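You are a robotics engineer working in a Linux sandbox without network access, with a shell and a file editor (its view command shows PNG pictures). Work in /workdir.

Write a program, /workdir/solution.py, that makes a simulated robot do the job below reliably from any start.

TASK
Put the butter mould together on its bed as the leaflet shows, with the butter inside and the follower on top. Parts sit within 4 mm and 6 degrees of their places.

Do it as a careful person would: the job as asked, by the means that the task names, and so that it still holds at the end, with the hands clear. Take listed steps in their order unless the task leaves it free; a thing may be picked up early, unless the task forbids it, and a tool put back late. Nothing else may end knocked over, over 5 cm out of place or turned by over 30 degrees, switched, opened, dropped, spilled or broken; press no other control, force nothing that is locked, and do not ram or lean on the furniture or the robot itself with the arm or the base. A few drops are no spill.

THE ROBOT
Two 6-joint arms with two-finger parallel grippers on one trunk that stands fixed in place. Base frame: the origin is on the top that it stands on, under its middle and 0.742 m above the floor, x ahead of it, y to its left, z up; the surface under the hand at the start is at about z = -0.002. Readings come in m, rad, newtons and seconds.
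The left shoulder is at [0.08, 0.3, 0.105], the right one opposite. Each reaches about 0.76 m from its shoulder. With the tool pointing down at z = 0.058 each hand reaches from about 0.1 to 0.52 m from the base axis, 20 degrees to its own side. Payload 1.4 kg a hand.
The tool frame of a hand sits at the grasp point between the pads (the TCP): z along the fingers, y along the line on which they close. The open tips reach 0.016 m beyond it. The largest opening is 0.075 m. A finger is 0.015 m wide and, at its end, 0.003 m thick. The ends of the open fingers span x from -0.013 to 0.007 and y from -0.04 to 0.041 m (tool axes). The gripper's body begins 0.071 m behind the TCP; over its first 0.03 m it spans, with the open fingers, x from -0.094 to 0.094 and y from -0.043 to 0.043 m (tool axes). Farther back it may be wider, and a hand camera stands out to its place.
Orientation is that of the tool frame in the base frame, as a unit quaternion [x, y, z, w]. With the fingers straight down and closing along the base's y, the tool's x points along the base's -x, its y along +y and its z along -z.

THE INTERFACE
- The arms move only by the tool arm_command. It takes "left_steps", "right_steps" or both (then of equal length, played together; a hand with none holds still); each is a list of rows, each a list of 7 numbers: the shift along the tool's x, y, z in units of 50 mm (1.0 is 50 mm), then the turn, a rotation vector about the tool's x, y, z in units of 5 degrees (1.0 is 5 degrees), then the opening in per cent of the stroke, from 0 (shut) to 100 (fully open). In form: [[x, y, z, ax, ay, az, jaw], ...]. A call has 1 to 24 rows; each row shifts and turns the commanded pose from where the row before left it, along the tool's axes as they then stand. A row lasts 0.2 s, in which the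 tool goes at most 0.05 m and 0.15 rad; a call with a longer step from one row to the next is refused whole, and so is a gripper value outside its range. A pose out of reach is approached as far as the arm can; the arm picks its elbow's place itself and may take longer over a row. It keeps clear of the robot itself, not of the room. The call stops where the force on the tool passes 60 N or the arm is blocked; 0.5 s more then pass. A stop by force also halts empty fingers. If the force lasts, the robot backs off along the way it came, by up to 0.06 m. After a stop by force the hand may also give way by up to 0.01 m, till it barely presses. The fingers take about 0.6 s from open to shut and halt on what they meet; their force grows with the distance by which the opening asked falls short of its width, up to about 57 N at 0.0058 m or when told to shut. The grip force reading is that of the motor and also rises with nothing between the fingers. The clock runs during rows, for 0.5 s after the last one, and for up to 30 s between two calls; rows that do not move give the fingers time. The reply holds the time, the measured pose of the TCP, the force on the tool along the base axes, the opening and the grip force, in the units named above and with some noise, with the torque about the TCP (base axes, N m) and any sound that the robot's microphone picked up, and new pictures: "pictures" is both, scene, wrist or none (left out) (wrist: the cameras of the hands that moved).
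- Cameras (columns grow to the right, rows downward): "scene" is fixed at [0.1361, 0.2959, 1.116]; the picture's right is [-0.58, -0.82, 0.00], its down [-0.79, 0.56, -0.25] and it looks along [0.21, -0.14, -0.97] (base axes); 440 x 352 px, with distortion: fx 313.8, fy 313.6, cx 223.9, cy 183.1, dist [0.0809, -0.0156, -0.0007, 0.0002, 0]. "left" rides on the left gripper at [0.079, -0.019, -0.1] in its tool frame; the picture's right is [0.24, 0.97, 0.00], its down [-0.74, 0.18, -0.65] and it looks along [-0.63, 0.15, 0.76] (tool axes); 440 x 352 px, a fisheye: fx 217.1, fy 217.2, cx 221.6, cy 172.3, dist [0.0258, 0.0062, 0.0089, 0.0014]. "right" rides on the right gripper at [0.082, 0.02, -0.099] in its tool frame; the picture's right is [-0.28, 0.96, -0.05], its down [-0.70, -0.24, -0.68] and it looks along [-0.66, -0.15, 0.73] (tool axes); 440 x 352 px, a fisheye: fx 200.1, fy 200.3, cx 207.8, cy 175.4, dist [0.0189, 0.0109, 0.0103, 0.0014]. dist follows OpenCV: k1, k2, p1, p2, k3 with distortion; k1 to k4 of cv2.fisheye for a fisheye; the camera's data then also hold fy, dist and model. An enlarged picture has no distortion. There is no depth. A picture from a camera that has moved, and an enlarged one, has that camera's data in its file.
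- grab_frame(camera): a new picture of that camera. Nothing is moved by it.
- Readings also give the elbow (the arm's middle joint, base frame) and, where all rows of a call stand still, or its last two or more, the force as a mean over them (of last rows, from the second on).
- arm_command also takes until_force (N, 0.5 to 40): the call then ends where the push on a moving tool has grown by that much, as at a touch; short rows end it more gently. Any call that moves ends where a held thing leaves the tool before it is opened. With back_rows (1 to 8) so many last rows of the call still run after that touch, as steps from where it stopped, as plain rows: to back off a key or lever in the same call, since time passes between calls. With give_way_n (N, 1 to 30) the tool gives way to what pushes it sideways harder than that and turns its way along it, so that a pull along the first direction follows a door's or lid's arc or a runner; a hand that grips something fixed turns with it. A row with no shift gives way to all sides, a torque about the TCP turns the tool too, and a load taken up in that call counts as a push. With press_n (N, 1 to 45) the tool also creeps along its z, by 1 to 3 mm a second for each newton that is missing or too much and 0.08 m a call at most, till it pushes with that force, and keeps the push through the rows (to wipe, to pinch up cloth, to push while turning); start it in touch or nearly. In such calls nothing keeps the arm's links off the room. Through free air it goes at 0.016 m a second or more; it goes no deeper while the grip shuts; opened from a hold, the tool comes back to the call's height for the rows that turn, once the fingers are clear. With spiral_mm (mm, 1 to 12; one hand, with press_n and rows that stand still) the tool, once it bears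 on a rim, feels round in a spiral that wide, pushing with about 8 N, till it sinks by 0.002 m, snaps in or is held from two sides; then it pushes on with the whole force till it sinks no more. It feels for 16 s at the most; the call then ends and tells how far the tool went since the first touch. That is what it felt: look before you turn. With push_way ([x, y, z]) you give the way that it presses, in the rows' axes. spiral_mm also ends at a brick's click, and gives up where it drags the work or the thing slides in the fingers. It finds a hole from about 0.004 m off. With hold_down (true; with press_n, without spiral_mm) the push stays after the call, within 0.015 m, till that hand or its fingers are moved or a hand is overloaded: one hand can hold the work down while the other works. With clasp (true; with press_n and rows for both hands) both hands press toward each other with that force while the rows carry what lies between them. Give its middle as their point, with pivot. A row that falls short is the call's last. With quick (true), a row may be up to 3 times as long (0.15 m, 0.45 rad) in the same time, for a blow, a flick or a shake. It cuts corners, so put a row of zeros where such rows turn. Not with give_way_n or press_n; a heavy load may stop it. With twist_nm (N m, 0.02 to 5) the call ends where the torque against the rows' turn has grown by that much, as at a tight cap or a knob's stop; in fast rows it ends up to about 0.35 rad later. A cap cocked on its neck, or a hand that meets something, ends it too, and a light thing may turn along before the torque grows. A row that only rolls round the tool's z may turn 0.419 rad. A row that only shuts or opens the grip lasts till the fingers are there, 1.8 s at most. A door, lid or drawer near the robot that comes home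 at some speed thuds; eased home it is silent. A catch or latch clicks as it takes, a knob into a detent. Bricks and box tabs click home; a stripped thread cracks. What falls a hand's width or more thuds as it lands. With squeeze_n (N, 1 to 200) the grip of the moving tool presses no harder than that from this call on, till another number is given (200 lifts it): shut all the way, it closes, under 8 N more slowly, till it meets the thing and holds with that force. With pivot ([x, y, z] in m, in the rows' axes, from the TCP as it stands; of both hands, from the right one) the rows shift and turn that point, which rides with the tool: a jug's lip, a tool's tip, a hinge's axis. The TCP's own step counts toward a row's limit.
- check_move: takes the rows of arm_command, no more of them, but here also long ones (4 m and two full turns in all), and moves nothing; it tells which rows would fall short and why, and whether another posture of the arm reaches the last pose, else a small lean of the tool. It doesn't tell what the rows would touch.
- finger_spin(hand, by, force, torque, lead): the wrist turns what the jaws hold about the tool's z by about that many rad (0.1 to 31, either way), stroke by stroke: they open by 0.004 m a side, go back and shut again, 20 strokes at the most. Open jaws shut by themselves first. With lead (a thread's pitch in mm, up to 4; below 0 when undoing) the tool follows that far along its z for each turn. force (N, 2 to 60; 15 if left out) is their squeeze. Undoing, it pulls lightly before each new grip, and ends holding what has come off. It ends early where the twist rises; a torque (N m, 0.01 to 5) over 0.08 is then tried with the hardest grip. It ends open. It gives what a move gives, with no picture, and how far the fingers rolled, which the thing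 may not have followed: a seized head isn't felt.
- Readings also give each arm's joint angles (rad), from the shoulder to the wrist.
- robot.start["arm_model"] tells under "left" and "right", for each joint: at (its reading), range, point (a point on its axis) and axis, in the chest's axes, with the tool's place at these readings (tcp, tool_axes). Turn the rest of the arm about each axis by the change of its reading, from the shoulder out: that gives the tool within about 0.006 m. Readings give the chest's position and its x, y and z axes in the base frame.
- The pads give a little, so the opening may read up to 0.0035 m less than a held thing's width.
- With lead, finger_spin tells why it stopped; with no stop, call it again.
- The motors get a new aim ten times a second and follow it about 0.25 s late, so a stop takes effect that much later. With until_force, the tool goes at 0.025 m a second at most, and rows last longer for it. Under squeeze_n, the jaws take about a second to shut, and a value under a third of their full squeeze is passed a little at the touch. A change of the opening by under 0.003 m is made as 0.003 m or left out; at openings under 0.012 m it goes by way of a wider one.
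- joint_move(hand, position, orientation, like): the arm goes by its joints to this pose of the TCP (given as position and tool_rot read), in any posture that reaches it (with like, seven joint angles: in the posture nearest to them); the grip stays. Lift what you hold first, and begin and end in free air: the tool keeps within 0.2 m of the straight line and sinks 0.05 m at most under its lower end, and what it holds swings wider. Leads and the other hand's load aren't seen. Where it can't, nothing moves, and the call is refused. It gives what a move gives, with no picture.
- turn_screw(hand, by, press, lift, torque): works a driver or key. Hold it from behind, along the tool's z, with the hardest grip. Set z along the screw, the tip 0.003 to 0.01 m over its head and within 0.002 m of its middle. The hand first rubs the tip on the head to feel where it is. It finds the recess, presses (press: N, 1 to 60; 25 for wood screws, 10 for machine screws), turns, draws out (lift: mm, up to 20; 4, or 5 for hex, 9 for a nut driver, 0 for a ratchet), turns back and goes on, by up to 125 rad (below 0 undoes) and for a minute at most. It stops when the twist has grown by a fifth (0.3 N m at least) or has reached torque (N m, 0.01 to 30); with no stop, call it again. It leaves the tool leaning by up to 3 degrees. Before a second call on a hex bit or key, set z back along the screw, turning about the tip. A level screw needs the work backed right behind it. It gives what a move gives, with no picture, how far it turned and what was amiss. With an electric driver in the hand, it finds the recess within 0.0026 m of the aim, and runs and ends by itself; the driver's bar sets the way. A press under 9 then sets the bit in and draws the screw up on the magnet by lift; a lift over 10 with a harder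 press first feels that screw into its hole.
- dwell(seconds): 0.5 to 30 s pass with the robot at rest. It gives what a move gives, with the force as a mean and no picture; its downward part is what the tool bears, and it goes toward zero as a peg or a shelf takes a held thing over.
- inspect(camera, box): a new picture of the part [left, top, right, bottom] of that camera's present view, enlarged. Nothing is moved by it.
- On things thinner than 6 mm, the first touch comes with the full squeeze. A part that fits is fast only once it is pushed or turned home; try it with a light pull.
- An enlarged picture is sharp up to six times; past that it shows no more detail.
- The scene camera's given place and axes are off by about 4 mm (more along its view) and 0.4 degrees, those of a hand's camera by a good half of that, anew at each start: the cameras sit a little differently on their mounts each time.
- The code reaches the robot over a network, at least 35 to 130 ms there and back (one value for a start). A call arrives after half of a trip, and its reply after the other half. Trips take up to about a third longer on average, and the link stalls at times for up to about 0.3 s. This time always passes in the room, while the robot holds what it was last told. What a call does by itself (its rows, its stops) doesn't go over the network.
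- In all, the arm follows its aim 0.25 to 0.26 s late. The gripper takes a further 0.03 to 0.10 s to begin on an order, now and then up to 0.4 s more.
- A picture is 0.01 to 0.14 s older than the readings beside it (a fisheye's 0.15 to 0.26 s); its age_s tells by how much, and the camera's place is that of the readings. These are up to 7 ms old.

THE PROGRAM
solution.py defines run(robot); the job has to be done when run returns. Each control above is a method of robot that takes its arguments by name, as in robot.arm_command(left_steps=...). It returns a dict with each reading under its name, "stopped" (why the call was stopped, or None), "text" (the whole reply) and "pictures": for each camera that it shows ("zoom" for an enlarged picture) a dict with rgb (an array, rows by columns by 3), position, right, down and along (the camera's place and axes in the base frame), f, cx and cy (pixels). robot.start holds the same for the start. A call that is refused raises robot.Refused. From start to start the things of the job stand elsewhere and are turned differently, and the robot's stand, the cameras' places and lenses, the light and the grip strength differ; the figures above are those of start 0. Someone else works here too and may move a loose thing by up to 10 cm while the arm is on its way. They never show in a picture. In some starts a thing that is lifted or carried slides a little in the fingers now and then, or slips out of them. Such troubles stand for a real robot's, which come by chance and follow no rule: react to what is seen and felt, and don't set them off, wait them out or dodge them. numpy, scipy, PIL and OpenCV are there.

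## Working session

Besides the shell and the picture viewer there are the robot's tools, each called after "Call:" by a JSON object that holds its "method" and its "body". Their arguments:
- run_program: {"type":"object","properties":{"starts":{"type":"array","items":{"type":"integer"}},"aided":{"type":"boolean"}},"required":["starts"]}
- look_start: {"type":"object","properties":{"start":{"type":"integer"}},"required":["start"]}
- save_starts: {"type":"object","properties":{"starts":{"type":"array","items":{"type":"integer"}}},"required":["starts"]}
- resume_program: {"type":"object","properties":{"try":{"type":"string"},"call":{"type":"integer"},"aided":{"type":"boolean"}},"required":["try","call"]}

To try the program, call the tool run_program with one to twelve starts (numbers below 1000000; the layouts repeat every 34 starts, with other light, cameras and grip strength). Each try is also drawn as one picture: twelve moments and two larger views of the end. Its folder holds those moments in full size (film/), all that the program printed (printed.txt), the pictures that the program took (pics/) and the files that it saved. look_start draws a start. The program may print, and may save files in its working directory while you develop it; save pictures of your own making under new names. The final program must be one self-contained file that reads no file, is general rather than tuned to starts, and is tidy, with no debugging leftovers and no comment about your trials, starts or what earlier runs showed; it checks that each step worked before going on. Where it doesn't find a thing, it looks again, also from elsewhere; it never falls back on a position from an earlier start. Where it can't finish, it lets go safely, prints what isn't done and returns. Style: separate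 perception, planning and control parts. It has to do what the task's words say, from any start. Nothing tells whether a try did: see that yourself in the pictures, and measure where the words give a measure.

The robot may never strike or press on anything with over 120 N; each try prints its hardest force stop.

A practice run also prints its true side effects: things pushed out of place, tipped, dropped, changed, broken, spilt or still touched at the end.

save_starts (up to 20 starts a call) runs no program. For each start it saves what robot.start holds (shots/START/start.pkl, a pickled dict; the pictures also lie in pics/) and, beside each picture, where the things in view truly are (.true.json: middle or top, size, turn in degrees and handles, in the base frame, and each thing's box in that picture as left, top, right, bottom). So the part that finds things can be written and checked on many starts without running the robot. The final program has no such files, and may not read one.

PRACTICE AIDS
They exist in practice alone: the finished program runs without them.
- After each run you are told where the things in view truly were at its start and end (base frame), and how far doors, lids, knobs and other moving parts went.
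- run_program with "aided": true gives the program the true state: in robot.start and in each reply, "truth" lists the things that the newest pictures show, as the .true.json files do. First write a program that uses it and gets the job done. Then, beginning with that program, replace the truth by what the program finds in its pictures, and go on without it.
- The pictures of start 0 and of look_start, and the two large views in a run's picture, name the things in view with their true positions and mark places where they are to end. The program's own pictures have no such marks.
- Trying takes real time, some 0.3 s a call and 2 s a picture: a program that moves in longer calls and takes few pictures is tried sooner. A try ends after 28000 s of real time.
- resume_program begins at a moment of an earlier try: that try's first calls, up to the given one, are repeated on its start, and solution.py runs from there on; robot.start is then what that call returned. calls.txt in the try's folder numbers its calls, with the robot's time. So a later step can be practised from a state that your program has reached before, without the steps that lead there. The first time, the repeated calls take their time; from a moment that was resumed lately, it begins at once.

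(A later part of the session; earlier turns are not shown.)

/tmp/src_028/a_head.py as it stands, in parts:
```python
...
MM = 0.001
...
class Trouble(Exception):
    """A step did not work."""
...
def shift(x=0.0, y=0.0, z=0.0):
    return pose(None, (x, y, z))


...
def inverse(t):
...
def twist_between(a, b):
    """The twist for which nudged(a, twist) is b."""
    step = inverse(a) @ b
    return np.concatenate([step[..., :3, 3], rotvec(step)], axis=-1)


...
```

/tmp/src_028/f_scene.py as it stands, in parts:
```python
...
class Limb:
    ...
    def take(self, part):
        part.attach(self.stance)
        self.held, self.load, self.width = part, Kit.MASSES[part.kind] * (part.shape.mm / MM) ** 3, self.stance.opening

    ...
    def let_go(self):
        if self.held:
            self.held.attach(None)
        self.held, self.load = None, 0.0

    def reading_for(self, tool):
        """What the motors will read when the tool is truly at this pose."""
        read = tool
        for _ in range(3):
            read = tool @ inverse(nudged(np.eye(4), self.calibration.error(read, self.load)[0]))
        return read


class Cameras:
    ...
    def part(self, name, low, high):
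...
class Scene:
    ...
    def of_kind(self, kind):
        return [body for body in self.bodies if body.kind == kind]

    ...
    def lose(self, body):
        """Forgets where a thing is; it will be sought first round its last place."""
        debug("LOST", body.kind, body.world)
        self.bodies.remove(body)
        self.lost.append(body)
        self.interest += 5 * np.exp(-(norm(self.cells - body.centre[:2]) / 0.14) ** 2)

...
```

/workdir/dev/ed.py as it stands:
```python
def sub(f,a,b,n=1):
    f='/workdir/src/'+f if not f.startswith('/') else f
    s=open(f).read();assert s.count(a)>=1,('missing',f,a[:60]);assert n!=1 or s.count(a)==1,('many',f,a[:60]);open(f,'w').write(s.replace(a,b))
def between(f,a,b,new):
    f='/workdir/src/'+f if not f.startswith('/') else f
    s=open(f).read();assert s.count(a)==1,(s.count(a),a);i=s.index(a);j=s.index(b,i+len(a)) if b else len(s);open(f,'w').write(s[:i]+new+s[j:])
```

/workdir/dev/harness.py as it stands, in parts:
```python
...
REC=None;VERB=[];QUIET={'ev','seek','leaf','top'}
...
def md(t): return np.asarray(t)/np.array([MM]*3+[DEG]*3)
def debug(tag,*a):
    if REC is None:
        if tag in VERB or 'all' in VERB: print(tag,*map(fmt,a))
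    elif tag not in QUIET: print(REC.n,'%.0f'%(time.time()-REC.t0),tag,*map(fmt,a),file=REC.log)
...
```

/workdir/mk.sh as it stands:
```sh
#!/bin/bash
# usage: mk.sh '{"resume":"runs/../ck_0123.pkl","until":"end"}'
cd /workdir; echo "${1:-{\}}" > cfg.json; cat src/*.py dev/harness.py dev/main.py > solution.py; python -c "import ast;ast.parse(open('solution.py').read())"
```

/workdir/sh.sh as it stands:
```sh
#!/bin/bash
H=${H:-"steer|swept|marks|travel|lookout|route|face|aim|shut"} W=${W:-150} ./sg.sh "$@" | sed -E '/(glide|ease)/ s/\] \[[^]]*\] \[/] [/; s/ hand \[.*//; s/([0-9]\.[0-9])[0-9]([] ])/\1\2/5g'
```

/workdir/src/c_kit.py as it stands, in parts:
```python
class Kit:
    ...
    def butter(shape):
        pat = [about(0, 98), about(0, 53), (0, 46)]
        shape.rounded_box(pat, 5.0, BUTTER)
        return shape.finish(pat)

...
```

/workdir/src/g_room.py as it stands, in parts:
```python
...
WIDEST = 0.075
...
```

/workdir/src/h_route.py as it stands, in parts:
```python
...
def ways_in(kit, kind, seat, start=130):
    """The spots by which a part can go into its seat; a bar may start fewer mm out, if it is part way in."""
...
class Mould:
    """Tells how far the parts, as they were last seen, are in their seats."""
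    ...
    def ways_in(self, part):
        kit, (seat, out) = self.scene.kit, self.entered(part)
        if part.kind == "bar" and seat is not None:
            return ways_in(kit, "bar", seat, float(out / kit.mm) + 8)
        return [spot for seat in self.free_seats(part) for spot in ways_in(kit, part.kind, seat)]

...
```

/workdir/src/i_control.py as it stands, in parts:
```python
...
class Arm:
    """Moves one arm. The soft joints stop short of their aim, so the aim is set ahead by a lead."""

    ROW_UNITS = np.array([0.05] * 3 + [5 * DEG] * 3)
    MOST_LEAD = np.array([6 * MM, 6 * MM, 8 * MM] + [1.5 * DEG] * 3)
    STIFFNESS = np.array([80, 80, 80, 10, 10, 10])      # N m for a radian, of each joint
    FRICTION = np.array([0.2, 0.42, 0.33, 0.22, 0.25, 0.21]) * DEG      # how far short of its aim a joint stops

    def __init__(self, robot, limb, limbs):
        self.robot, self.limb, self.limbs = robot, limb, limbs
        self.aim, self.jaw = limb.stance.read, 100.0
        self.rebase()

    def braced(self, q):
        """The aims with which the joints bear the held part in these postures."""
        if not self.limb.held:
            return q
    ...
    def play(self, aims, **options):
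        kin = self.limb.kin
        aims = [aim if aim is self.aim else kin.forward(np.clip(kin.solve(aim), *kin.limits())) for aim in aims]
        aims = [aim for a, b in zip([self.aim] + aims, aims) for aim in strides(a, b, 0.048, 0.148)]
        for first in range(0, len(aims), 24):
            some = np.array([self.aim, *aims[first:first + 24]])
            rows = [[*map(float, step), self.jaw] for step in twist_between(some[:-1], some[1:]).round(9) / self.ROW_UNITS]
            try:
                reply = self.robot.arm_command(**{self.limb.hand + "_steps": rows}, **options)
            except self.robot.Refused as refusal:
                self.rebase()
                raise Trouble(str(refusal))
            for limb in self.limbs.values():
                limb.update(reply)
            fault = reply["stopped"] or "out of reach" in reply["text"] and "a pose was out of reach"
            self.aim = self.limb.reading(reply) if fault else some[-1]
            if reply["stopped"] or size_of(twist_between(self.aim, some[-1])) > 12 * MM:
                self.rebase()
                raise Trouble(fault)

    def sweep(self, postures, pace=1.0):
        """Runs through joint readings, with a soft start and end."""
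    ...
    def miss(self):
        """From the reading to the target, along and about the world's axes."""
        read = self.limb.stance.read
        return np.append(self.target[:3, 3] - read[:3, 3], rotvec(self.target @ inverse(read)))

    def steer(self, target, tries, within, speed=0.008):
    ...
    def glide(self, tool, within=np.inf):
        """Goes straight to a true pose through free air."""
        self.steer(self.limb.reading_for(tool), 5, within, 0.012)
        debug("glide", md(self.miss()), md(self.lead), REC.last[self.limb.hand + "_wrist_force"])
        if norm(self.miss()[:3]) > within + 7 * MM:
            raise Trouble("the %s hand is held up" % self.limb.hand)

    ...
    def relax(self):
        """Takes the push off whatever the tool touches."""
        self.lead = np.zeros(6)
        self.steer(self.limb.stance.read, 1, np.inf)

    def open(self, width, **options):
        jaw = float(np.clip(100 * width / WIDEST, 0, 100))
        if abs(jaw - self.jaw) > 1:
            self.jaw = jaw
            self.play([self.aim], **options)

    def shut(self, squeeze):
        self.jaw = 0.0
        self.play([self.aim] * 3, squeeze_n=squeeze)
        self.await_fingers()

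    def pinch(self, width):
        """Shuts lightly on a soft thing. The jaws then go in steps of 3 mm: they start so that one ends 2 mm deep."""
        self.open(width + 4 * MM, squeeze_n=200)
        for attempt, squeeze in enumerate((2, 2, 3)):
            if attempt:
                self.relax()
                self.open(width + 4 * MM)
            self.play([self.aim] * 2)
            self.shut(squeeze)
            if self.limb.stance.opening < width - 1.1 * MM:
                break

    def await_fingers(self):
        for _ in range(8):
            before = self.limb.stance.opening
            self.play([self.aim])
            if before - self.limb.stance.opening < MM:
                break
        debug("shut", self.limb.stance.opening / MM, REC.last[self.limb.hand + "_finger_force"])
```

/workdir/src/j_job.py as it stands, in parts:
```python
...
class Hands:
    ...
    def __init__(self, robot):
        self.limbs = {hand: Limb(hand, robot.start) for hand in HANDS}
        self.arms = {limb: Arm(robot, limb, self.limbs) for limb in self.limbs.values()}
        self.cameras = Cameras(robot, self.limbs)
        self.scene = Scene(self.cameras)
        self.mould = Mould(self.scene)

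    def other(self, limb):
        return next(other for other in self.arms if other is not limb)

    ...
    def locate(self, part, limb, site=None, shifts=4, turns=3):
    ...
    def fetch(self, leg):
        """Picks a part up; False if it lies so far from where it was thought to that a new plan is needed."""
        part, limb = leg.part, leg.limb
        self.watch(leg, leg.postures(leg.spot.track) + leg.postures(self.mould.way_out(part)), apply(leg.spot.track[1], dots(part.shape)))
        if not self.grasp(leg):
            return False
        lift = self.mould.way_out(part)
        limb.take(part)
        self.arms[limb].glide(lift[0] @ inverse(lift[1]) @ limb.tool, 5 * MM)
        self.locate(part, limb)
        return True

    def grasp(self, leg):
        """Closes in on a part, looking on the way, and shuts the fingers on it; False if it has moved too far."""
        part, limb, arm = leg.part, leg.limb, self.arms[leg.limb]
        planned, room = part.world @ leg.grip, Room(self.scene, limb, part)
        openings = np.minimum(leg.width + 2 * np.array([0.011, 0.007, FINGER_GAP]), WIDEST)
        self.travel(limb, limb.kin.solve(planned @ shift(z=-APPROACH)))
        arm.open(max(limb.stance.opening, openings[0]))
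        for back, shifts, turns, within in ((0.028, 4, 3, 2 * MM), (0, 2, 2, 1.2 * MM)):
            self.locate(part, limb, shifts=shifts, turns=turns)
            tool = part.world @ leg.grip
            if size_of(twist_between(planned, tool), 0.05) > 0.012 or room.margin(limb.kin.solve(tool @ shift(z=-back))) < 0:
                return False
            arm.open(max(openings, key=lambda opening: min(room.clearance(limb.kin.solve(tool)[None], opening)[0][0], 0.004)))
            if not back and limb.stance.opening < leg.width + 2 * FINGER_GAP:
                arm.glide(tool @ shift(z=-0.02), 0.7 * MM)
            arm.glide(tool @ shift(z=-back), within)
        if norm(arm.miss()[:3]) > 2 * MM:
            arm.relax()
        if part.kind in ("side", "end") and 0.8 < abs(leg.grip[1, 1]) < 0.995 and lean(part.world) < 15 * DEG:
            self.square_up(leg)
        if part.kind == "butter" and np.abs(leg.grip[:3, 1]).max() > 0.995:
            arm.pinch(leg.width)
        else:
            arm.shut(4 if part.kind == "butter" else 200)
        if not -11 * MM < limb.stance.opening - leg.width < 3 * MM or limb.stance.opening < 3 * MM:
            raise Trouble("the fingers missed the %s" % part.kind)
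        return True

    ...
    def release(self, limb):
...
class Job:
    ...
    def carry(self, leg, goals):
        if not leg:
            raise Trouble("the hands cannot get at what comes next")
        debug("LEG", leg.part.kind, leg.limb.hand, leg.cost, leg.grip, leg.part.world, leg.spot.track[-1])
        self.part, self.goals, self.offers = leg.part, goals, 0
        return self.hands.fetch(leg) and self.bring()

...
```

```bash
cd /workdir && cat > dev/h_lift.py <<'E'
H=job.hands;S=job.scene
p=S.of_kind('butter')[0];leg=job.planner.carry(p,job.mould.ways_in(p));limb=leg.limb;arm=H.arms[limb];w=leg.width/MM;h=limb.hand
op=lambda: REC.last[h+'_grip_width']/MM
F=lambda: REC.last[h+'_finger_force']
def mk(d,more):
    def pinch(width):
        global o
        arm.open(width+(6-d)*MM,squeeze_n=200);arm.play([arm.aim]*2);o=['d',d,'more',more,'w',w,'pre',op()]
        arm.shut(2);o+=['op',op(),F()]
        if more:
            arm.play([arm.aim]*5,squeeze_n=more);o+=['then',op(),F()]
    return pinch
for k in range(cfg['n']):
    d,more=cfg['v'][k%len(cfg['v'])];arm.pinch=mk(d,more)
    while not H.grasp(leg): pass
    z0=REC.last[h+'_wrist_force'][2];T=limb.tool;limb.take(p);g0=p.local.copy()
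    try:
        arm.glide(shift(z=.018)@T);o+=['up',op(),F(),'fz',REC.last[h+'_wrist_force'][2]-z0]
        arm.play([arm.aim]*20);o+=['wait',op(),F()]
        H.locate(p,limb);sl=md(twist_between(inverse(g0),inverse(p.local)));o+=['slide',sl[2],sl[4]]
        arm.glide(shift(z=max(-sl[2],0)*MM)@T)
    except Trouble as e: o+=['LEFT',str(e)[:20]]
    debug('LIFT',*o)
    limb.let_go();arm.open(WIDEST);arm.glide(T@shift(z=-.05));p.local=T@inverse(leg.grip);H.locate(p,limb)
E
./mk.sh '{"resume":"runs/046_start345/ck_1092.pkl","hook":"h_lift.py","steps":0,"n":10,"v":[[2,0],[2.6,0],[1.5,0],[2,3],[2,4]]}'; ls runs/046_start345/ck_109*
```

```text
runs/046_start345/ck_1092.pkl
```

Call:
{"method": "resume_program", "body": {"try": "046_start345", "call": 1092, "aided": true}}

```text
start 345: the program ran to its end; ended at 1573 s after 279 calls; force stops 0; side effects: bm butter broken; picture: runs/047_start345/film.png
truly, at the start (base frame, m): long mould side middle [0.5, -0.03, 0.03], turned -84.0 degrees; short mould end middle [0.431, 0.019, 0.025], turned 96.0 degrees; tie bar middle [0.477, -0.229, 0.003], turned 50.0 degrees; brass pin middle [0.162, -0.123, -0.002], turned -119.0 degrees; long mould side middle [0.551, -0.025, 0.03], turned -84.0 degrees; short mould end middle [0.443, -0.092, 0.025], turned 96.0 degrees; tie bar middle [0.406, -0.312, 0.003], turned -106.0 degrees; brass pin middle [0.191, -0.314, -0.002], turned 164.0 degrees; butter pat middle [0.233, 0.228, 0.014], turned -22.0 degrees; knobbed follower middle [0.14, 0.022, 0.018], turned 79.0 degrees; marble slab middle [0.387, 0.192, -0.005], turned -70.0 degrees; butter mould leaflet middle [0.633, 0.335, 0.113], turned -93.0 degrees; pin holder middle [0.151, -0.174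, 0.007], turned -66.0 degrees; board holder middle [0.494, -0.03, 0.0], turned -84.0 degrees; buttermilk jug middle [0.707, -0.498, 0.096], turned 117.0 degrees
truly, at the end (base frame, m): long mould side middle [0.254, -0.039, 0.039], turned -87.0 degrees; short mould end middle [0.295, -0.096, 0.043], turned 3.0 degrees; tie bar middle [0.288, 0.046, 0.048], turned -87.0 degrees; brass pin middle [0.352, -0.118, 0.034], turned 11.0 degrees; long mould side middle [0.329, -0.036, 0.039], turned 92.0 degrees; short mould end middle [0.29, 0.022, 0.043], turned 2.0 degrees; tie bar middle [0.295, -0.121, 0.048], turned -87.0 degrees; brass pin middle [0.344, 0.049, 0.034], turned 17.0 degrees; butter pat middle [0.254, 0.216, 0.014], turned -19.0 degrees; knobbed follower middle [0.322, -0.29, 0.018], turned -83.0 degrees; pin holder middle [0.151, -0.176, 0.007], turned -66.0 degrees; marble slab middle [0.387, 0.192, -0.005], turned -70.0 degrees; board holder middle [0.494, -0.029, 0.0], turned -84.0 degrees; butter mould leaflet middle [0.633, 0.335, 0.113], turned -93.0 degrees
Not in place: butter, follower.
```

```bash
cd /workdir; grep -E "LIFT|FAIL" runs/047_start345/log.txt | cut -c1-220; tail -5 runs/047_start345/printed.txt
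```

```text
1117 38 LIFT d 2 more 0 w 53.59 pre 57.50 op 52.10 3.70 up 52.10 4.20 fz -2.60 wait 52.10 3.40 slide -15.87 -1.56 LEFT stopped in row 2 (le
1140 62 LIFT d 2.60 more 0 w 53.59 pre 56.40 op 53.70 0.80 LEFT stopped in row 4 (le
1164 88 LIFT d 1.50 more 0 w 53.59 pre 57.80 op 52.40 3.90 up 51.80 0.00 fz -1.20 LEFT stopped in row 1 (le
1189 121 LIFT d 2 more 3 w 53.59 pre 57.80 op 51.80 5.00 then 51.80 5.10 up 51.60 4.50 fz -5.70 LEFT stopped in row 15 (l
1218 160 LIFT d 2 more 4 w 53.59 pre 57.80 op 52.40 3.30 then 52.40 3.40 up 52.40 3.10 fz -1.70 wait 52.40 3.00 slide -18.90 -0.29 LEFT stopped in row 2 (le
1247 198 LIFT d 2 more 0 w 53.59 pre 57.80 op 52.70 3.90 up 52.40 2.70 fz -0.30 wait 52.40 2.40 slide -19.40 -0.51 LEFT stopped in row 2 (le
1275 239 LIFT d 2.60 more 0 w 53.59 pre 57.00 op 48.60 6.00 up 48.60 6.40 fz -5.90 wait 48.60 5.60 slide -0.23 0.40
1303 277 LIFT d 1.50 more 0 w 53.59 pre 58.60 op 49.70 4.80 up 49.40 3.50 fz -3.90 wait 49.40 3.60 slide -13.55 -0.81
1333 319 LIFT d 2 more 3 w 53.59 pre 58.10 op 51.30 1.30 then 47.80 8.80 up 47.80 5.80 fz -7.00 wait 47.80 6.10 slide -0.03 0.73
1358 348 LIFT d 2 more 4 w 53.59 pre 57.80 op 48.60 5.10 then 48.60 4.90 LEFT stopped in row 4 (le
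Not in place: butter, follower.
```

```bash
cd /workdir && ls runs/047_start345 | grep -v pkl; for d in runs/03[1-9]_* runs/04[0-5]_*; do echo "$d $(grep -oE 'DENT[0-9.]+' $d/log.txt | tr '\n' ' ')"; done; grep -h " SQ " runs/045_start371/log.txt | cut -c1-600; cat dev/h_id.py | head -30; grep -hE " (ID|SQ|PRE) " runs/036_*/log.txt | cut -c1-1500
```

```text
calls.txt
film
film.png
log.txt
pics
printed.txt
solution.py
truth.json
runs/031_start343 
runs/031_start351 
runs/031_start365 
runs/031_start371 
runs/032_start343 
runs/032_start351 
runs/032_start365 
runs/033_start343 
runs/033_start351 
runs/033_start365 
runs/034_start343 
runs/034_start351 
runs/034_start365 
runs/035_start343 
runs/035_start351 
runs/035_start365 
runs/036_start343 
runs/036_start351 
runs/036_start365 
runs/037_start343 
runs/037_start351 
runs/037_start365 
runs/038_start365 
runs/039_start343 
runs/039_start351 
runs/039_start365 
runs/040_start351 
runs/041_start351 
runs/042_start343 
runs/042_start351 
runs/042_start365 
runs/043_start343 
runs/043_start356 
runs/043_start365 
runs/043_start371 
runs/044_start343 
runs/044_start365 
runs/044_start371 
runs/045_start343 DENT5.5 DENT1.6 
runs/045_start365 DENT1.6 DENT2.0 DENT3.9 DENT1.4 
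runs/045_start371 DENT2.7 DENT1.5 DENT1.2 
320 619 SQ | 8>14/2 24>18/2 18>15/2 15>19/3 19>15/2 | 15>20/3 20>16/2 16>20/3 20>24/4 22>18/3 | 8>52/6 DENT2.7 15>18/3 18>11/2 21>15/2 15>11/2 | 11>9/1 18>13/2 23>23/5 23>17/2 17>11/2 | 11>13/3 13>18/4 18>21/4 19>13/3 24>17/3 | 7>12/3 22>22/5 22>22/4 22>15/3 15>18/4 | 7>40/6 DENT1.5 15>10/2 20>21/5 21>21/4 21>15/4 | 4>22/5 24>16/4 16>19/4 19>20/4 20>15/3 | 4>31/7 21>22/4 24>18/3 16>21/4 21>14/2 | 14>19/4 19>14/3 14>19/3 19>21/4 21>15/3 | 4>12/2 22>18/2 16>13/2 24>18/3 18>14/2 | 14>18/3 18>14/2 14>19/3 19>15/2 15>12/2 | 12>18/3 16>20/4 20>15/2 15>12/2 22>16/3 | 6>26/5 16>12/2 22>24/4 14>10/2 21
H=job.hands;L=H.limbs['left'];arm=H.arms[L]
op=lambda: L.stance.opening/MM
def go(x,n=2,**k):
    arm.jaw=float(100*x*MM/WIDEST);arm.play([arm.aim]*n,**k)
for s in (200,4):
    go(70,squeeze_n=s)
    for d in (0.7,1.1,1.4,1.7,2.0,2.4,2.8,3.2,3.6,4.2,5,6.5):
        go(70);o=['%.1f:'%op()]
        for k in range(6):
            a=op();go(a-d,1+k%2);o.append('%.1f'%(a-op()))
        o.append('up')
        for k in range(2):
            a=op();go(a+d,1+k%2);o.append('%.1f'%(a-op()))
        debug('SQ',s,d,*o)
for s in (1,2,4,7):
  for x in (70,68.7):
    go(x,squeeze_n=200);o=['%.1f:'%op()];t=REC.t
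    r=REC.arm_command(left_steps=[[0,0,.02,0,0,0,0]],squeeze_n=s)
    for k in range(14):
        o.append('%.2f/%.1f/%.0f'%(r['time']-t,r['left_grip_width']/MM,r['left_finger_force']))
        r=REC.grab_frame(camera='scene')
        if 'left_grip_width' not in r: r=REC.dwell(seconds=.5)
    debug('SQ',s,*o)
149 259 SQ 3 5 | LEFT | 1.5/3.4 | 2.3/4.7 | 1.5/3.5 | 1.5/4.5 | 2.3/4.8 | 2.6/7.0 | 2.2/5.3 | 2.5/6.4 | LEFT | 2.5/5.7 | 2.6/6.7 | 1.5/4.7 | 2.2/4.8 | 1.4/2.9 | 2.2/4.0 | 1.8/5.5 | 1.8/4.2 | 2.0/5.1 | 2.5/5.5 | 2.2/5.3 | 1.5/3.8 | 2.3/5.3 | 1.7/3.5
244 370 SQ 3.50 5 | 1.4/4.3 | 1.7/3.7 | LEFT | 4.9/0.1 | 3.9/0.1 | 4.9/0.0 | 3.9/0.0 | 3.9/0.5 | 3.8/0.0 | 3.8/0.0 | 4.7/0.1 | 4.7/0.2 | 2.8/0.1 | 4.7/0.1 | 3.8/0.0 | 2.8/0.1 | 2.8/0.3 | 2.6/0.0 | 4.6/0.2 | 4.6/0.1 | 4.6/0.0 | 4.6/0.1 | 4.6/0.1 | 3.6/0.2
340 479 SQ 4 4 | 3.6/0.1 | 3.4/0.1 | 4.6/0.0 | 3.4/0.1 | 3.3/0.1 | 4.2/0.1 | 4.2/0.0 | 3.1/0.1 | 4.2/0.1 | 4.2/0.1 | 4.2/0.0 | 4.2/1.0 | 5.0/0.1 | 5.0/0.2 | 5.0/0.1 | 3.1/0.0 | 4.1/0.0 | 5.0/0.0 | 4.1/0.2 | 5.0/0.1 | 4.1/0.0 | 5.0/0.0 | 3.0/0.2 | 4.1/0.1
436 593 SQ 4.50 5 | 5.0/0.1 | 5.0/0.0 | 5.0/0.0 | 5.8/0.7 | 5.5/1.4 | 3.3/0.0 | 4.2/0.0 | 4.2/0.0 | 4.1/0.2 | 5.0/0.1 | 3.1/0.1 | 5.8/0.6 | 5.7/1.0 | 3.6/0.1 | 3.6/0.0 | 3.6/0.0 | 5.4/0.9 | 5.4/0.1 | 5.4/0.3 | 4.4/0.0 | 5.2/1.2 | 3.1/0.1 | 3.9/0.0 | 5.7/0.2
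144 241 SQ 3 5 | 2.6/6.9 | 1.8/2.9 | 2.6/6.5 | 1.8/2.8 | 1.8/4.2 | 2.6/5.7 | LEFT | 2.3/4.8 | LEFT | 2.3/4.8 | 1.8/5.1 | LEFT | 1.5/3.5 | LEFT | LEFT | 3.2/0.6 | 4.1/0.7 | 3.2/0.1 | 2.1/0.0 | 2.1/0.0 | 4.1/0.0 | 2.1/0.4 | 4.1/0.2 | 3.2/0.0
240 360 SQ 3.50 5 | 3.2/0.5 | 3.2/0.2 | 2.1/0.1 | 2.1/0.2 | 3.2/0.1 | 3.2/0.0 | 5.0/0.0 | 4.1/0.0 | 5.0/0.7 | 3.8/0.1 | 2.9/0.1 | 4.7/0.7 | 3.8/0.1 | 4.7/0.0 | 3.8/0.2 | 3.8/0.0 | 2.6/0.5 | 4.7/0.3 | 4.7/0.0 | 4.7/0.1 | 3.8/0.0 | 4.7/0.0 | 4.7/0.0 | 3.8/0.1
336 478 SQ 4 4 | 4.7/0.0 | 4.7/0.2 | 3.8/0.1 | 3.8/0.5 | 4.7/0.6 | 4.7/0.0 | 4.7/0.1 | 3.5/0.0 | 4.7/0.3 | 4.7/0.0 | 3.5/0.0 | 3.2/0.1 | 5.3/0.1 | 3.2/0.2 | 3.2/0.2 | 3.2/0.3 | 4.1/0.2 | 5.3/0.6 | 5.0/0.2 | 3.2/0.0 | 4.1/0.5 | 3.2/0.1 | 4.1/0.7 | 4.1/0.0
432 592 SQ 4.50 5 | 4.1/0.0 | 4.1/0.1 | 5.0/0.0 | 5.0/0.2 | 2.9/0.0 | 5.0/0.1 | 5.0/0.0 | 5.0/0.0 | 5.8/1.0 | 4.7/0.1 | 3.8/0.0 | 4.7/0.1 | 3.8/0.1 | 3.8/0.5 | 3.8/0.6 | 4.7/0.1 | 3.8/0.1 | 5.5/0.8 | 3.5/0.0 | 3.5/0.1 | 3.5/0.0 | 3.5/1.2 | 4.4/0.0 | 3.5/0.1
150 241 SQ 3 5 | LEFT | 2.7/5.2 | LEFT | LEFT | 2.0/4.2 | 2.7/5.2 | 3.1/6.8 | 2.7/5.7 | 2.2/5.1 | 2.2/4.3 | 2.7/6.1 | 3.3/7.2 | LEFT | 3.8/0.0 | 2.7/0.1 | 3.8/0.1 | 2.7/0.1 | 2.7/0.0 | 3.6/0.1 | 2.7/0.0 | 3.6/0.1 | 2.7/0.1 | 1.7/0.0 | 2.7/0.1
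246 350 SQ 3.50 5 | 2.7/0.1 | 2.4/0.1 | 4.4/0.1 | 4.0/0.1 | 3.8/0.1 | 2.7/0.1 | 4.7/0.1 | 2.7/0.1 | 2.7/0.1 | 3.8/0.0 | 2.7/0.0 | 3.6/0.1 | 3.6/0.0 | 4.7/0.0 | 2.7/0.1 | 3.6/0.1 | 2.7/0.0 | 4.7/0.0 | 2.7/0.1 | 2.7/0.2 | 3.3/0.1 | 4.4/0.2 | 4.4/0.0 | 3.3/0.1
342 461 SQ 4 4 | 4.4/0.0 | 4.4/0.0 | 3.3/0.1 | 4.4/0.2 | 4.4/0.0 | 4.4/0.0 | 4.4/0.1 | 3.3/0.1 | 3.3/0.1 | 4.4/0.0 | 5.3/0.0 | 4.4/0.0 | 5.3/0.4 | 5.3/0.1 | 3.3/0.0 | 3.3/0.2 | 4.4/0.1 | 5.3/0.0 | 5.3/0.0 | 5.3/0.0 | 4.4/0.0 | 5.3/0.1 | 3.3/0.0 | 4.4/0.1
438 574 SQ 4.50 5 | 5.3/0.0 | 4.4/0.1 | 5.3/0.0 | 3.3/0.1 | 3.3/0.0 | 5.3/0.0 | 4.4/0.0 | 3.8/0.1 | 5.8/0.6 | 4.7/0.1 | 5.6/0.3 | 3.3/0.0 | 4.4/0.1 | 5.3/0.1 | 6.2/0.6 | 6.2/0.1 | 4.7/0.1 | 5.6/0.0 | 5.6/0.1 | 4.7/0.1 | 3.6/0.0 | 5.6/0.7 | 4.5/0.1 | 3.6/0.3
```

```bash
cd /workdir && rm -rf runs/047*/pics; python - <<'E'
s=open('dev/h_lift.py').read()
a=s.index('def mk');b=s.index('for k in range(cfg')
s=s[:a]+'''def mk(d,more):
    def pinch(width):
        global o
        T=limb.tool;o=['d',d,'w',w]
        arm.glide(T@shift(z=-.018),1*MM);arm.open(round(w-d)*MM,squeeze_n=200);arm.play([arm.aim]*2);o+=['pre',op()];z0=REC.last[h+'_wrist_force'][2]
        for z in ((-16,-14,-12,-10,-8,-6,-3,0) if more else (0,)):
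            arm.steer(limb.reading_for(T@shift(z=z*MM)),1,np.inf,0.003);o+=['%.0f:%.1f/%.1f/%.1f'%(arm.miss()[2]/MM,op(),F(),REC.last[h+'_wrist_force'][2]-z0)]
        arm.relax()
    return pinch
'''+s[b:]
open('dev/h_wedge.py','w').write(s)
E
./mk.sh '{"resume":"runs/046_start345/ck_1092.pkl","hook":"h_wedge.py","steps":0,"n":6,"v":[[2.6,1],[2.6,0],[3.6,1]]}'
```

```text
(no output)
```

Call:
{"method": "resume_program", "body": {"try": "046_start345", "call": 1092, "aided": true}}

```text
start 345: the program ran to its end; ended at 1529 s after 222 calls; force stops 0; side effects: bm butter broken; picture: runs/048_start345/film.png
truly, at the start (base frame, m): long mould side middle [0.5, -0.03, 0.03], turned -84.0 degrees; short mould end middle [0.431, 0.019, 0.025], turned 96.0 degrees; tie bar middle [0.477, -0.229, 0.003], turned 50.0 degrees; brass pin middle [0.162, -0.123, -0.002], turned -119.0 degrees; long mould side middle [0.551, -0.025, 0.03], turned -84.0 degrees; short mould end middle [0.443, -0.092, 0.025], turned 96.0 degrees; tie bar middle [0.406, -0.312, 0.003], turned -106.0 degrees; brass pin middle [0.191, -0.314, -0.002], turned 164.0 degrees; butter pat middle [0.233, 0.228, 0.014], turned -22.0 degrees; knobbed follower middle [0.14, 0.022, 0.018], turned 79.0 degrees; marble slab middle [0.387, 0.192, -0.005], turned -70.0 degrees; butter mould leaflet middle [0.633, 0.335, 0.113], turned -93.0 degrees; pin holder middle [0.151, -0.174, 0.007], turned -66.0 degrees; board holder middle [0.494, -0.03, 0.0], turned -84.0 degrees; buttermilk jug middle [0.707, -0.498, 0.096], turned 117.0 degrees
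truly, at the end (base frame, m): long mould side middle [0.254, -0.039, 0.039], turned -87.0 degrees; short mould end middle [0.295, -0.096, 0.043], turned 3.0 degrees; tie bar middle [0.288, 0.046, 0.048], turned -87.0 degrees; brass pin middle [0.352, -0.118, 0.034], turned 11.0 degrees; long mould side middle [0.329, -0.036, 0.039], turned 92.0 degrees; short mould end middle [0.29, 0.022, 0.043], turned 2.0 degrees; tie bar middle [0.295, -0.121, 0.048], turned -87.0 degrees; brass pin middle [0.344, 0.049, 0.034], turned 17.0 degrees; butter pat middle [0.231, 0.223, 0.012], turned -23.0 degrees; knobbed follower middle [0.322, -0.29, 0.018], turned -83.0 degrees; pin holder middle [0.151, -0.176, 0.007], turned -66.0 degrees; marble slab middle [0.387, 0.192, -0.005], turned -70.0 degrees; board holder middle [0.494, -0.029, 0.0], turned -84.0 degrees; butter mould leaflet middle [0.633, 0.335, 0.113], turned -93.0 degrees
Not in place: butter, follower.
```

```bash
cd /workdir; grep -E "LIFT|FAIL" runs/048_start345/log.txt | cut -c1-320; tail -5 runs/048_start345/printed.txt
```

```text
1125 43 LIFT d 2.60 w 53.59 pre 50.50 -1:50.5/0.1/1.4 -2:50.5/0.1/3.7 -3:50.5/0.0/7.9 -4:50.5/0.6/8.0 -5:50.5/0.1/13.3 -6:50.5/0.3/13.8 -7:50.5/0.1/15.2 -9:50.5/0.1/17.1 up 50.50 0.00 fz -4.90 wait 50.50 0.00 slide -22.45 0.82
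1158 80 LIFT d 2.60 w 53.59 pre 50.50 -14:50.5/0.1/17.2 up 50.50 0.10 fz -3.40 wait 50.50 0.10 slide -19.69 -0.23
1197 123 LIFT d 3.60 w 53.59 pre 49.40 -1:49.4/0.1/3.7 -3:49.4/0.1/4.7 -3:49.4/0.0/9.8 -5:49.4/0.1/10.4 -6:49.4/0.0/14.4 -8:49.4/0.1/15.4 -10:49.4/0.1/17.6 -12:49.4/0.0/19.6 up 49.40 0.00 fz -5.10 wait 49.40 0.10 slide -17.37 0.21
1234 166 LIFT d 2.60 w 53.59 pre 50.50 -1:50.5/0.0/0.6 -2:50.5/0.1/2.7 -3:50.5/0.1/5.2 -4:50.5/0.1/11.6 -5:50.5/0.1/14.3 -6:50.5/0.0/13.8 -9:50.5/0.0/16.8 -10:50.5/0.0/17.6 up 50.50 0.10 fz -5.00 wait 50.50 0.10 slide -19.66 0.10
1264 200 LIFT d 2.60 w 53.59 pre 50.50 -12:50.5/0.1/11.9 up 50.50 0.10 fz -3.50 wait 50.50 0.00 slide -20.76 0.00
1301 241 LIFT d 3.60 w 53.59 pre 49.40 -1:49.4/0.1/1.9 -2:49.4/0.0/5.3 -4:49.4/0.2/9.4 -5:49.4/0.0/14.5 -6:49.4/0.1/16.3 -8:49.4/0.0/17.9 -10:49.4/0.2/18.6 -12:49.4/0.0/21.4 up 49.40 0.10 fz -4.20 wait 49.40 0.00 slide -16.57 0.33
Not in place: butter, follower.
```

```bash
cd /workdir && rm -rf runs/048*/pics; cat dev/ed.py; python - <<'E'
exec(open('dev/ed.py').read())
between('i_control.py','    def pinch(self, width):','    def await_fingers','''    def pinch(self, width, depth):
        """Shuts lightly on butter. The jaws then go in steps of 3 mm: they start so that one ends about so deep.

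        The first touch centres the pat, and is always a light one.
        """
        for attempt in range(5):
            self.open(width + 6 * MM - (depth if attempt else 2 * MM), squeeze_n=200)
            self.play([self.aim] * 2)
            self.shut(2 + (attempt > 2))
            felt = np.mean([self.play([self.aim])[self.limb.hand + "_finger_force"] for _ in range(4)]) / self.BUTTER_STIFFNESS
            debug("pinch", width / MM, depth / MM, self.limb.stance.opening / MM, felt / MM)
            if felt > depth - 0.8 * MM:
                break
            width += (self.limb.stance.opening + felt - width) * (abs(self.limb.stance.opening + felt - width) > 0.8 * MM and felt > 0.4 * MM)
            self.relax()

''')
sub('i_control.py','''                raise Trouble(fault)
''','''                raise Trouble(fault)
        return reply
''')
sub('i_control.py','''how far short of its aim a joint stops
''','''how far short of its aim a joint stops
    BUTTER_STIFFNESS = 2.2 / MM
''')
sub('j_job.py','''        self.mould = Mould(self.scene)

    def other''','''        self.mould = Mould(self.scene)
        self.butter_slips = 0       # each makes the next grip on it firmer

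    def other''')
sub('j_job.py','''        self.locate(part, limb)
        return True

    def grasp''','''        self.locate(part, limb)
        slide = (limb.tool @ inverse(leg.grip) - part.world)[2, 3]
        if part.kind == "butter" and slide > 4 * MM:
            self.butter_slips += 1
            self.arms[limb].glide(shift(z=slide) @ lift[1] @ leg.grip)
            self.release(limb)
        return part is limb.held

    def grasp''')
sub('j_job.py','''            arm.pinch(leg.width)
        else:
            arm.shut(4 if part.kind == "butter" else 200)''','''            arm.pinch(leg.width, min(2 + self.butter_slips / 2, 3) * MM)
        else:
            arm.shut(min(4 + self.butter_slips / 2, 6) if part.kind == "butter" else 200)''')
sub('j_job.py','''            limb.let_go()
            self.scene.lose(part)
''','''            limb.let_go()
            self.scene.lose(part)
            self.butter_slips += part.kind == "butter"
''')
E
grep -n "def pinch" -A22 src/i_control.py; ./sh.sh 046_366 470 560 | cut -c1-180
```

```text
def sub(f,a,b,n=1):
    f='/workdir/src/'+f if not f.startswith('/') else f
    s=open(f).read();assert s.count(a)>=1,('missing',f,a[:60]);assert n!=1 or s.count(a)==1,('many',f,a[:60]);open(f,'w').write(s.replace(a,b))
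def between(f,a,b,new):
    f='/workdir/src/'+f if not f.startswith('/') else f
    s=open(f).read();assert s.count(a)==1,(s.count(a),a);i=s.index(a);j=s.index(b,i+len(a)) if b else len(s);open(f,'w').write(s[:i]+new+s[j:])
162:    def pinch(self, width, depth):
163-        """Shuts lightly on butter. The jaws then go in steps of 3 mm: they start so that one ends about so deep.
164-
165-        The first touch centres the pat, and is always a light one.
166-        """
167-        for attempt in range(5):
168-            self.open(width + 6 * MM - (depth if attempt else 2 * MM), squeeze_n=200)
169-            self.play([self.aim] * 2)
170-            self.shut(2 + (attempt > 2))
171-            felt = np.mean([self.play([self.aim])[self.limb.hand + "_finger_force"] for _ in range(4)]) / self.BUTTER_STIFFNESS
172-            debug("pinch", width / MM, depth / MM, self.limb.stance.opening / MM, felt / MM)
173-            if felt > depth - 0.8 * MM:
174-                break
175-            width += (self.limb.stance.opening + felt - width) * (abs(self.limb.stance.opening + felt - width) > 0.8 * MM and felt > 0.4 * MM)
176-            self.relax()
177-
178-    def await_fingers(self):
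179-        for _ in range(8):
180-            before = self.limb.stance.opening
181-            self.play([self.aim])
182-            if before - self.limb.stance.opening < MM:
183-                break
184-        debug("shut", self.limb.stance.opening / MM, REC.last[self.limb.hand + "_finger_force"])
470 ease 1 2 [0.54 -0.29 -0.19 -0.27 0.1 -0.1] [0.4 0.4 -0.7]
471 ease 2 2 [0.44 0.07 -0.34 -0.10 0.1 -0.0] [-1.4 0.5 0.2]
472 ease 1 3 [0.63 0.32 -0.01 0.01 0.1 -0.1] [-0.2 0.3 -0.7]
473 ease 2 3 [-1.29 0.96 -0.09 0.23 -0.0 0.0] [-0.2 0.2 -0.4]
474 ease 3 3 [-0.20 -0.29 -0.06 0.08 -0.0 -0.0] [0.4 1.0 0.1]
475 ease 1 7 [0.30 0.03 -0.20 0.02 0.0 0.0] [-0.2 0.7 -0.3]
476 ease 2 7 [0.09 -0.34 -0.14 -0.02 0.0 0.0] [0.0 1.0 -1.3]
477 ease 3 7 [-0.71 0.49 0.13 0.04 0.3 -0.0] [0.6 0.1 -0.3]
478 ease 4 7 [-0.21 -0.68 -0.41 -0.38 0.0 -0.0] [-1.3 0.5 0.3]
479 ease 5 7 [-0.42 -0.15 -0.15 -0.05 0.1 0.0] [-0.1 -0.3 -0.3]
480 ease 6 7 [-0.02 0.58 -0.08 0.05 -0.0 0.0] [0.8 0.9 1.4]
481 ease 7 7 [-0.62 -0.29 -0.02 0.09 0.2 0.0] [0.3 1.2 0.7]
482 ease 1 7 [0.81 -0.61 -0.06 0.17 -0.0 0.0] [-0.3 0.9 -0.5]
483 ease 2 7 [0.25 -0.03 -0.19 0.10 -0.0 -0.0] [-0.3 0.4 0.4]
484 ease 3 7 [-0.22 0.96 -0.32 0.15 -0.0 -0.0] [-0.5 1.3 -1.1]
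485 ease 4 7 [-0.38 -0.16 -0.16 -0.04 0.1 0.1] [-0.8 0.2 0.1]
486 ease 5 7 [0.65 -0.48 0.01 -0.10 0.2 0.1] [-0.1 0.6 0.1]
487 ease 6 7 [-0.42 -0.10 0.17 0.16 0.1 0.1] [-0.7 0.4 0.2]
488 ease 7 7 [0.22 -0.31 -0.66 0.07 -0.2 0.1] [0.0 -0.7 -0.4]
493 look bar held 4 0.46 317 0.80 0.65 all 0.59 body [0.3 0.0 -0.0 -0.1 0.2 -0.0]
493 placed bar True [-0.44 -0.86 -0.09] 0.47
495 glide [0.48 0.08 -0.55 0.09 -0.0 0.0] [0.3 -0.3 -1.0]
499 look bar  4 0.43 419 0.82 0.66 all 0.56 body [0.1 0.7 -0.5 0.5 -0.2 -0.4]
499 released bar [[[-0.40 -0.71 0.61] 0.68]]
499 LEG bar left 7.85 <0.0 1.8 32.1 116.4 -116.4 20.5> <312.1 6.4 -3.4 -0.1 -0.6 134.6> <201.1 236.7 44.6 0.0 0.0 -37.5>
508 look bar  4 0.57 980 0.99 1.00 all 0.59 body [0.4 0.1 0.3 0.5 0.0 0.0]
509 glide [0.61 -0.95 0.51 -0.12 0.0 -0.1] [-0.3 0.4 -0.4]
513 look bar  4 0.55 1026 0.98 0.99 all 0.57 body [0.0 0.0 -0.2 -0.0 -0.1 0.0]
514 glide [-0.42 -0.44 -0.60 0.09 0.1 -0.0] [-0.2 -0.2 -0.5]
517 glide [-0.41 1.03 -0.40 0.03 0.1 0.1] [0.6 0.7 -1.1]
521 look bar held 4 0.63 1048 0.85 0.94 all 0.59 body [0.8 -0.6 -0.3 -0.0 -0.2 0.0]
521 BRING False 6.95 <-0.3 1.3 32.0 116.2 -116.3 20.6> <201.1 236.7 44.6 0.0 0.0 -37.5>
527 look bar held 4 0.54 691 0.81 0.94 all 0.56 body [-0.2 0.3 0.1 1.5 -0.0 -0.0]
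528 glide [-0.38 -0.59 0.25 -0.12 0.0 -0.0] [0.1 0.3 0.0]
529 glide [0.92 0.18 -0.55 -0.37 0.0 0.1] [0.7 0.2 0.0]
533 look bar held 4 0.51 800 0.77 0.94 all 0.57 body [0.1 -0.0 -0.5 -1.1 -0.1 -0.0]
534 glide [0.51 -0.18 -0.36 0.00 0.2 -0.0] [-0.2 -0.3 0.1]
535 ease 1 4 [0.50 0.07 -0.77 -0.10 -0.1 0.0] [-1.0 -0.3 -1.1]
536 ease 2 4 [0.99 0.42 -0.28 -0.23 -0.0 0.0] [0.7 -1.0 -1.0]
537 ease 3 4 [0.68 -0.03 -1.19 -0.02 -0.1 0.2] [0.4 0.2 -1.2]
538 ease 4 4 [0.07 -0.68 -0.60 0.38 -0.1 0.2] [0.1 -0.2 0.0]
539 ease 1 4 [0.60 0.87 0.26 0.11 -0.1 -0.1] [-1.0 -0.1 0.5]
540 ease 2 4 [0.73 0.61 0.03 0.22 0.0 -0.0] [-1.0 0.0 -1.1]
541 ease 3 4 [0.56 0.96 -0.11 -0.00 0.1 -0.0] [-0.3 -0.5 -0.3]
544 ease 4 4 [0.09 -5.09 -0.05 -0.08 0.0 2.0] [0.6 0.0 0.0]
545 ease 1 6 [1.51 -6.22 -0.09 -0.39 -0.2 2.0] [-1.7 1.6 0.8]
546 wiggle [0.61 -4.02 0.11 0.02 0.0 1.4] [0.5 -0.2 -0.8]
551 look bar held 4 0.46 831 0.80 0.84 all 0.54 body [0.2 -0.0 0.7 0.2 -0.4 0.1]
551 placed bar False [-75.92 6.63 5.46] 5.91
551 TROUBLE the bar does not go in
554 glide [-0.00 -0.00 0.00 0.00 -0.0 -0.0] [-1.3 -3.3 -0.6]
558 look bar held 4 0.46 806 0.82 0.84 all 0.54 body [-0.1 -0.0 0.2 0.0 -0.0 0.0]
560 BRING False 9.19 <0.0 1.6 31.4 115.5 -115.5 20.6> <189.4 245.7 44.6 0.0 0.0 -37.5>
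```

```bash
cd /workdir && python - <<'E'
exec(open('dev/ed.py').read())
between('i_control.py','            if felt > depth - 0.8 * MM:','            self.relax()','''            if felt > depth - (0.5 + 0.2 * attempt) * MM:
                break
            width = min(width, self.limb.stance.opening + felt)
''')
E
awk '$1>=540 && $1<=600' runs/046_start366/log.txt | grep -E "TEXT|STOPPED|steer" | cut -c1-260 | head -30; cat src/a_head.py | sed -n '/^class Kinematics/,$p'
```

```text
540 1264 steer [0.73 0.61 0.03 0.22 0.06 -0.03] [1.65 0.24 -1.18 -0.05 -0.09 0.18]
541 1266 steer [0.56 0.96 -0.11 -0.00 0.10 -0.04] [1.84 0.57 -1.21 -0.05 -0.06 0.17]
542 1267 steer [0.09 -5.09 -0.05 -0.08 0.09 2.08] [1.93 -4.52 -1.27 -0.13 0.03 1.50]
543 1269 steer [0.09 -5.09 -0.05 -0.08 0.09 2.08] [2.02 -6.00 -1.32 -0.21 0.12 1.50]
544 1270 steer [0.09 -5.09 -0.05 -0.08 0.09 2.08] [2.10 -6.00 -1.37 -0.29 0.21 1.50]
545 1272 steer [1.51 -6.22 -0.09 -0.39 -0.21 2.04] [3.61 -6.00 -1.46 -0.68 -0.01 1.50]
547 1280 steer [-0.60 -4.50 -1.60 1.03 -0.21 1.01] [-0.60 -4.50 -1.60 1.03 -0.21 1.01]
552 1288 steer [-0.20 -2.00 -2.80 1.31 -0.31 0.16] [-0.20 -1.97 -2.76 1.29 -0.31 0.16]
554 1291 steer [-0.00 -0.00 0.00 0.00 -0.00 -0.00] [-0.20 -1.97 -2.76 1.29 -0.31 0.16]
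559 1299 steer [0.90 -0.50 -0.50 -0.08 -0.12 -0.07] [0.32 -0.18 -0.18 -0.03 -0.04 -0.03]
567 1327 steer [-4.06 5.57 -3.21 2.02 0.88 -1.05] [-4.26 3.60 -5.97 1.50 0.57 -0.89]
568 1329 steer [-3.36 3.67 -1.61 2.59 0.98 -1.18] [-6.00 6.00 -7.58 1.50 1.50 -1.50]
569 1330 steer [-2.86 3.27 -0.51 2.99 0.66 -1.09] [-6.00 6.00 -8.00 1.50 1.50 -1.50]
570 1332 steer [-2.86 3.27 -0.51 2.99 0.66 -1.09] [-6.00 6.00 -8.00 1.50 1.50 -1.50]
571 1333 steer [-2.86 3.27 -0.51 2.99 0.66 -1.09] [-6.00 6.00 -8.00 1.50 1.50 -1.50]
572 1335 steer [-2.86 3.27 -0.51 2.99 0.66 -1.09] [-6.00 6.00 -8.00 1.50 1.50 -1.50]
573 1336 steer [-2.86 3.27 -0.51 2.99 0.66 -1.09] [-6.00 6.00 -8.00 1.50 1.50 -1.50]
574 1338 steer [-2.86 3.27 -0.51 2.99 0.66 -1.09] [-6.00 6.00 -8.00 1.50 1.50 -1.50]
575 1339 steer [-2.86 3.27 -0.51 2.99 0.66 -1.09] [-6.00 6.00 -8.00 1.50 1.50 -1.50]
576 1341 steer [-2.86 3.27 -0.51 2.99 0.66 -1.09] [-6.00 6.00 -8.00 1.50 1.50 -1.50]
581 1358 steer [-2.53 3.46 -0.61 3.15 -0.11 -1.23] [-6.00 6.00 -8.00 1.50 1.39 -1.50]
582 1360 steer [-2.53 3.46 -0.61 3.15 -0.11 -1.23] [-6.00 6.00 -8.00 1.50 1.29 -1.50]
583 1361 steer [-2.53 3.46 -0.61 3.15 -0.11 -1.23] [-6.00 6.00 -8.00 1.50 1.18 -1.50]
584 1363 steer [-2.13 3.46 -0.61 3.11 -0.00 -1.23] [-6.00 6.00 -8.00 1.50 1.18 -1.50]
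585 1365 steer [-2.13 3.46 -0.61 3.11 -0.00 -1.23] [-6.00 6.00 -8.00 1.50 1.18 -1.50]
586 1366 steer [-2.13 3.46 -0.61 3.11 -0.00 -1.23] [-6.00 6.00 -8.00 1.50 1.17 -1.50]
587 1368 steer [-2.13 3.46 -0.61 3.11 -0.00 -1.23] [-6.00 6.00 -8.00 1.50 1.17 -1.50]
588 1369 steer [-2.13 3.46 -0.61 3.11 -0.00 -1.23] [-6.00 6.00 -8.00 1.50 1.17 -1.50]
589 1371 steer [-0.92 -3.20 2.96 2.15 0.72 1.48] [-6.00 2.80 -5.04 1.50 1.50 -0.02]
590 1373 steer [-0.92 -3.20 2.96 2.15 0.72 1.48] [-6.00 -0.40 -2.08 1.50 1.50 1.46]
class Kinematics:
    """One arm. Its joints are swing, shoulder, elbow, wrist pitch, wrist yaw and roll."""

    SHOULDER_OUT, SHOULDER_HEIGHT = 0.02, 0.105
    UPPER, FORE, FORE_BEND, WRIST = 0.264, 0.25224, 0.24017, 0.074
    TOOL = np.array([0.0441, 0.0, 0.16625])
    LOW = np.array([-2.58, -1.535, 0.30, -1.535, -1.535, -2.059])
    HIGH = np.array([2.58, 2.059, 3.05, 1.535, 1.535, 2.059])

    def __init__(self, hand):
        self.side = 1 if hand == "left" else -1
        self.foot = np.array([0.06, 0.3 * self.side, 0.0])
        self.offsets = np.zeros(6)      # from the joints' readings to their true angles

    def limits(self):
        """The lowest and highest readings; the true angles have to keep within the joints' ranges as well."""
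        return self.LOW - np.minimum(self.offsets, 0), self.HIGH - np.maximum(self.offsets, 0)

    def chain(self, q):
        """Shoulder, elbow, wrist pitch and wrist yaw points, and the tool pose."""
        q = np.asarray(q, float)
        out = np.stack([np.cos(q[..., 0]), np.sin(q[..., 0]), 0 * q[..., 0]], -1)
        points = [self.foot + self.SHOULDER_OUT * out + self.SHOULDER_HEIGHT * UP]
        pitch = q[..., 1] + q[..., 2] + q[..., 3]
        links = ((self.UPPER, q[..., 1]), (self.FORE, q[..., 1] + q[..., 2] - self.FORE_BEND), (self.WRIST, pitch))
        for length, angle in links:
            points.append(points[-1] + length * (np.sin(angle)[..., None] * out + np.cos(angle)[..., None] * UP))
        tool = np.zeros(q.shape[:-1] + (4, 4))
        tool[..., :3, :3] = (axis_turns(2, q[..., 0]) @ axis_turns(1, pitch)
                             @ axis_turns(0, q[..., 4]) @ axis_turns(2, q[..., 5]))
        tool[..., :3, 3] = points[-1] + tool[..., :3, :3] @ self.TOOL
        tool[..., 3, 3] = 1
        return np.stack(points, -2), tool

    def forward(self, q):
        return self.chain(q)[1]

    def jacobian(self, q):
        """The tool's twist for a turn of each joint, as columns."""
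        return twist_between(self.forward(q), self.forward(q + 1e-5 * np.eye(6))).T / 1e-5

    def solve(self, tool):
        """Joint angles for tool poses; margin() tells whether the arm can take them."""
        wrist = tool[..., :3, 3] - tool[..., :3, :3] @ self.TOOL - self.foot
        swing = np.arctan2(wrist[..., 1], wrist[..., 0])
        r = axis_turns(2, -swing) @ tool[..., :3, :3]
        pitch = np.arctan2(r[..., 0, 2], r[..., 2, 2]) % (2 * np.pi)
        yaw = -np.arcsin(np.clip(r[..., 1, 2], -1, 1))
        roll = np.arctan2(r[..., 1, 0], r[..., 1, 1])
        out = norm(wrist[..., :2]) - self.SHOULDER_OUT - self.WRIST * np.sin(pitch)
        up = wrist[..., 2] - self.SHOULDER_HEIGHT - self.WRIST * np.cos(pitch)
        cosine = (out ** 2 + up ** 2 - self.UPPER ** 2 - self.FORE ** 2) / (2 * self.UPPER * self.FORE)
        bend = np.arccos(np.clip(cosine, -1, 1)) - np.maximum(cosine - 1, 0)
        shoulder = np.arctan2(out, up) - np.arctan2(self.FORE * np.sin(bend), self.UPPER + self.FORE * np.cos(bend))
        elbow = bend + self.FORE_BEND
        return np.stack([swing, shoulder, elbow, pitch - shoulder - elbow, yaw, roll], -1)

    def margin(self, q):
        """The angle left to the nearest joint limit; negative where out of reach."""
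        low, high = self.limits()
        return np.minimum(q - low, high - q).min(-1)
```

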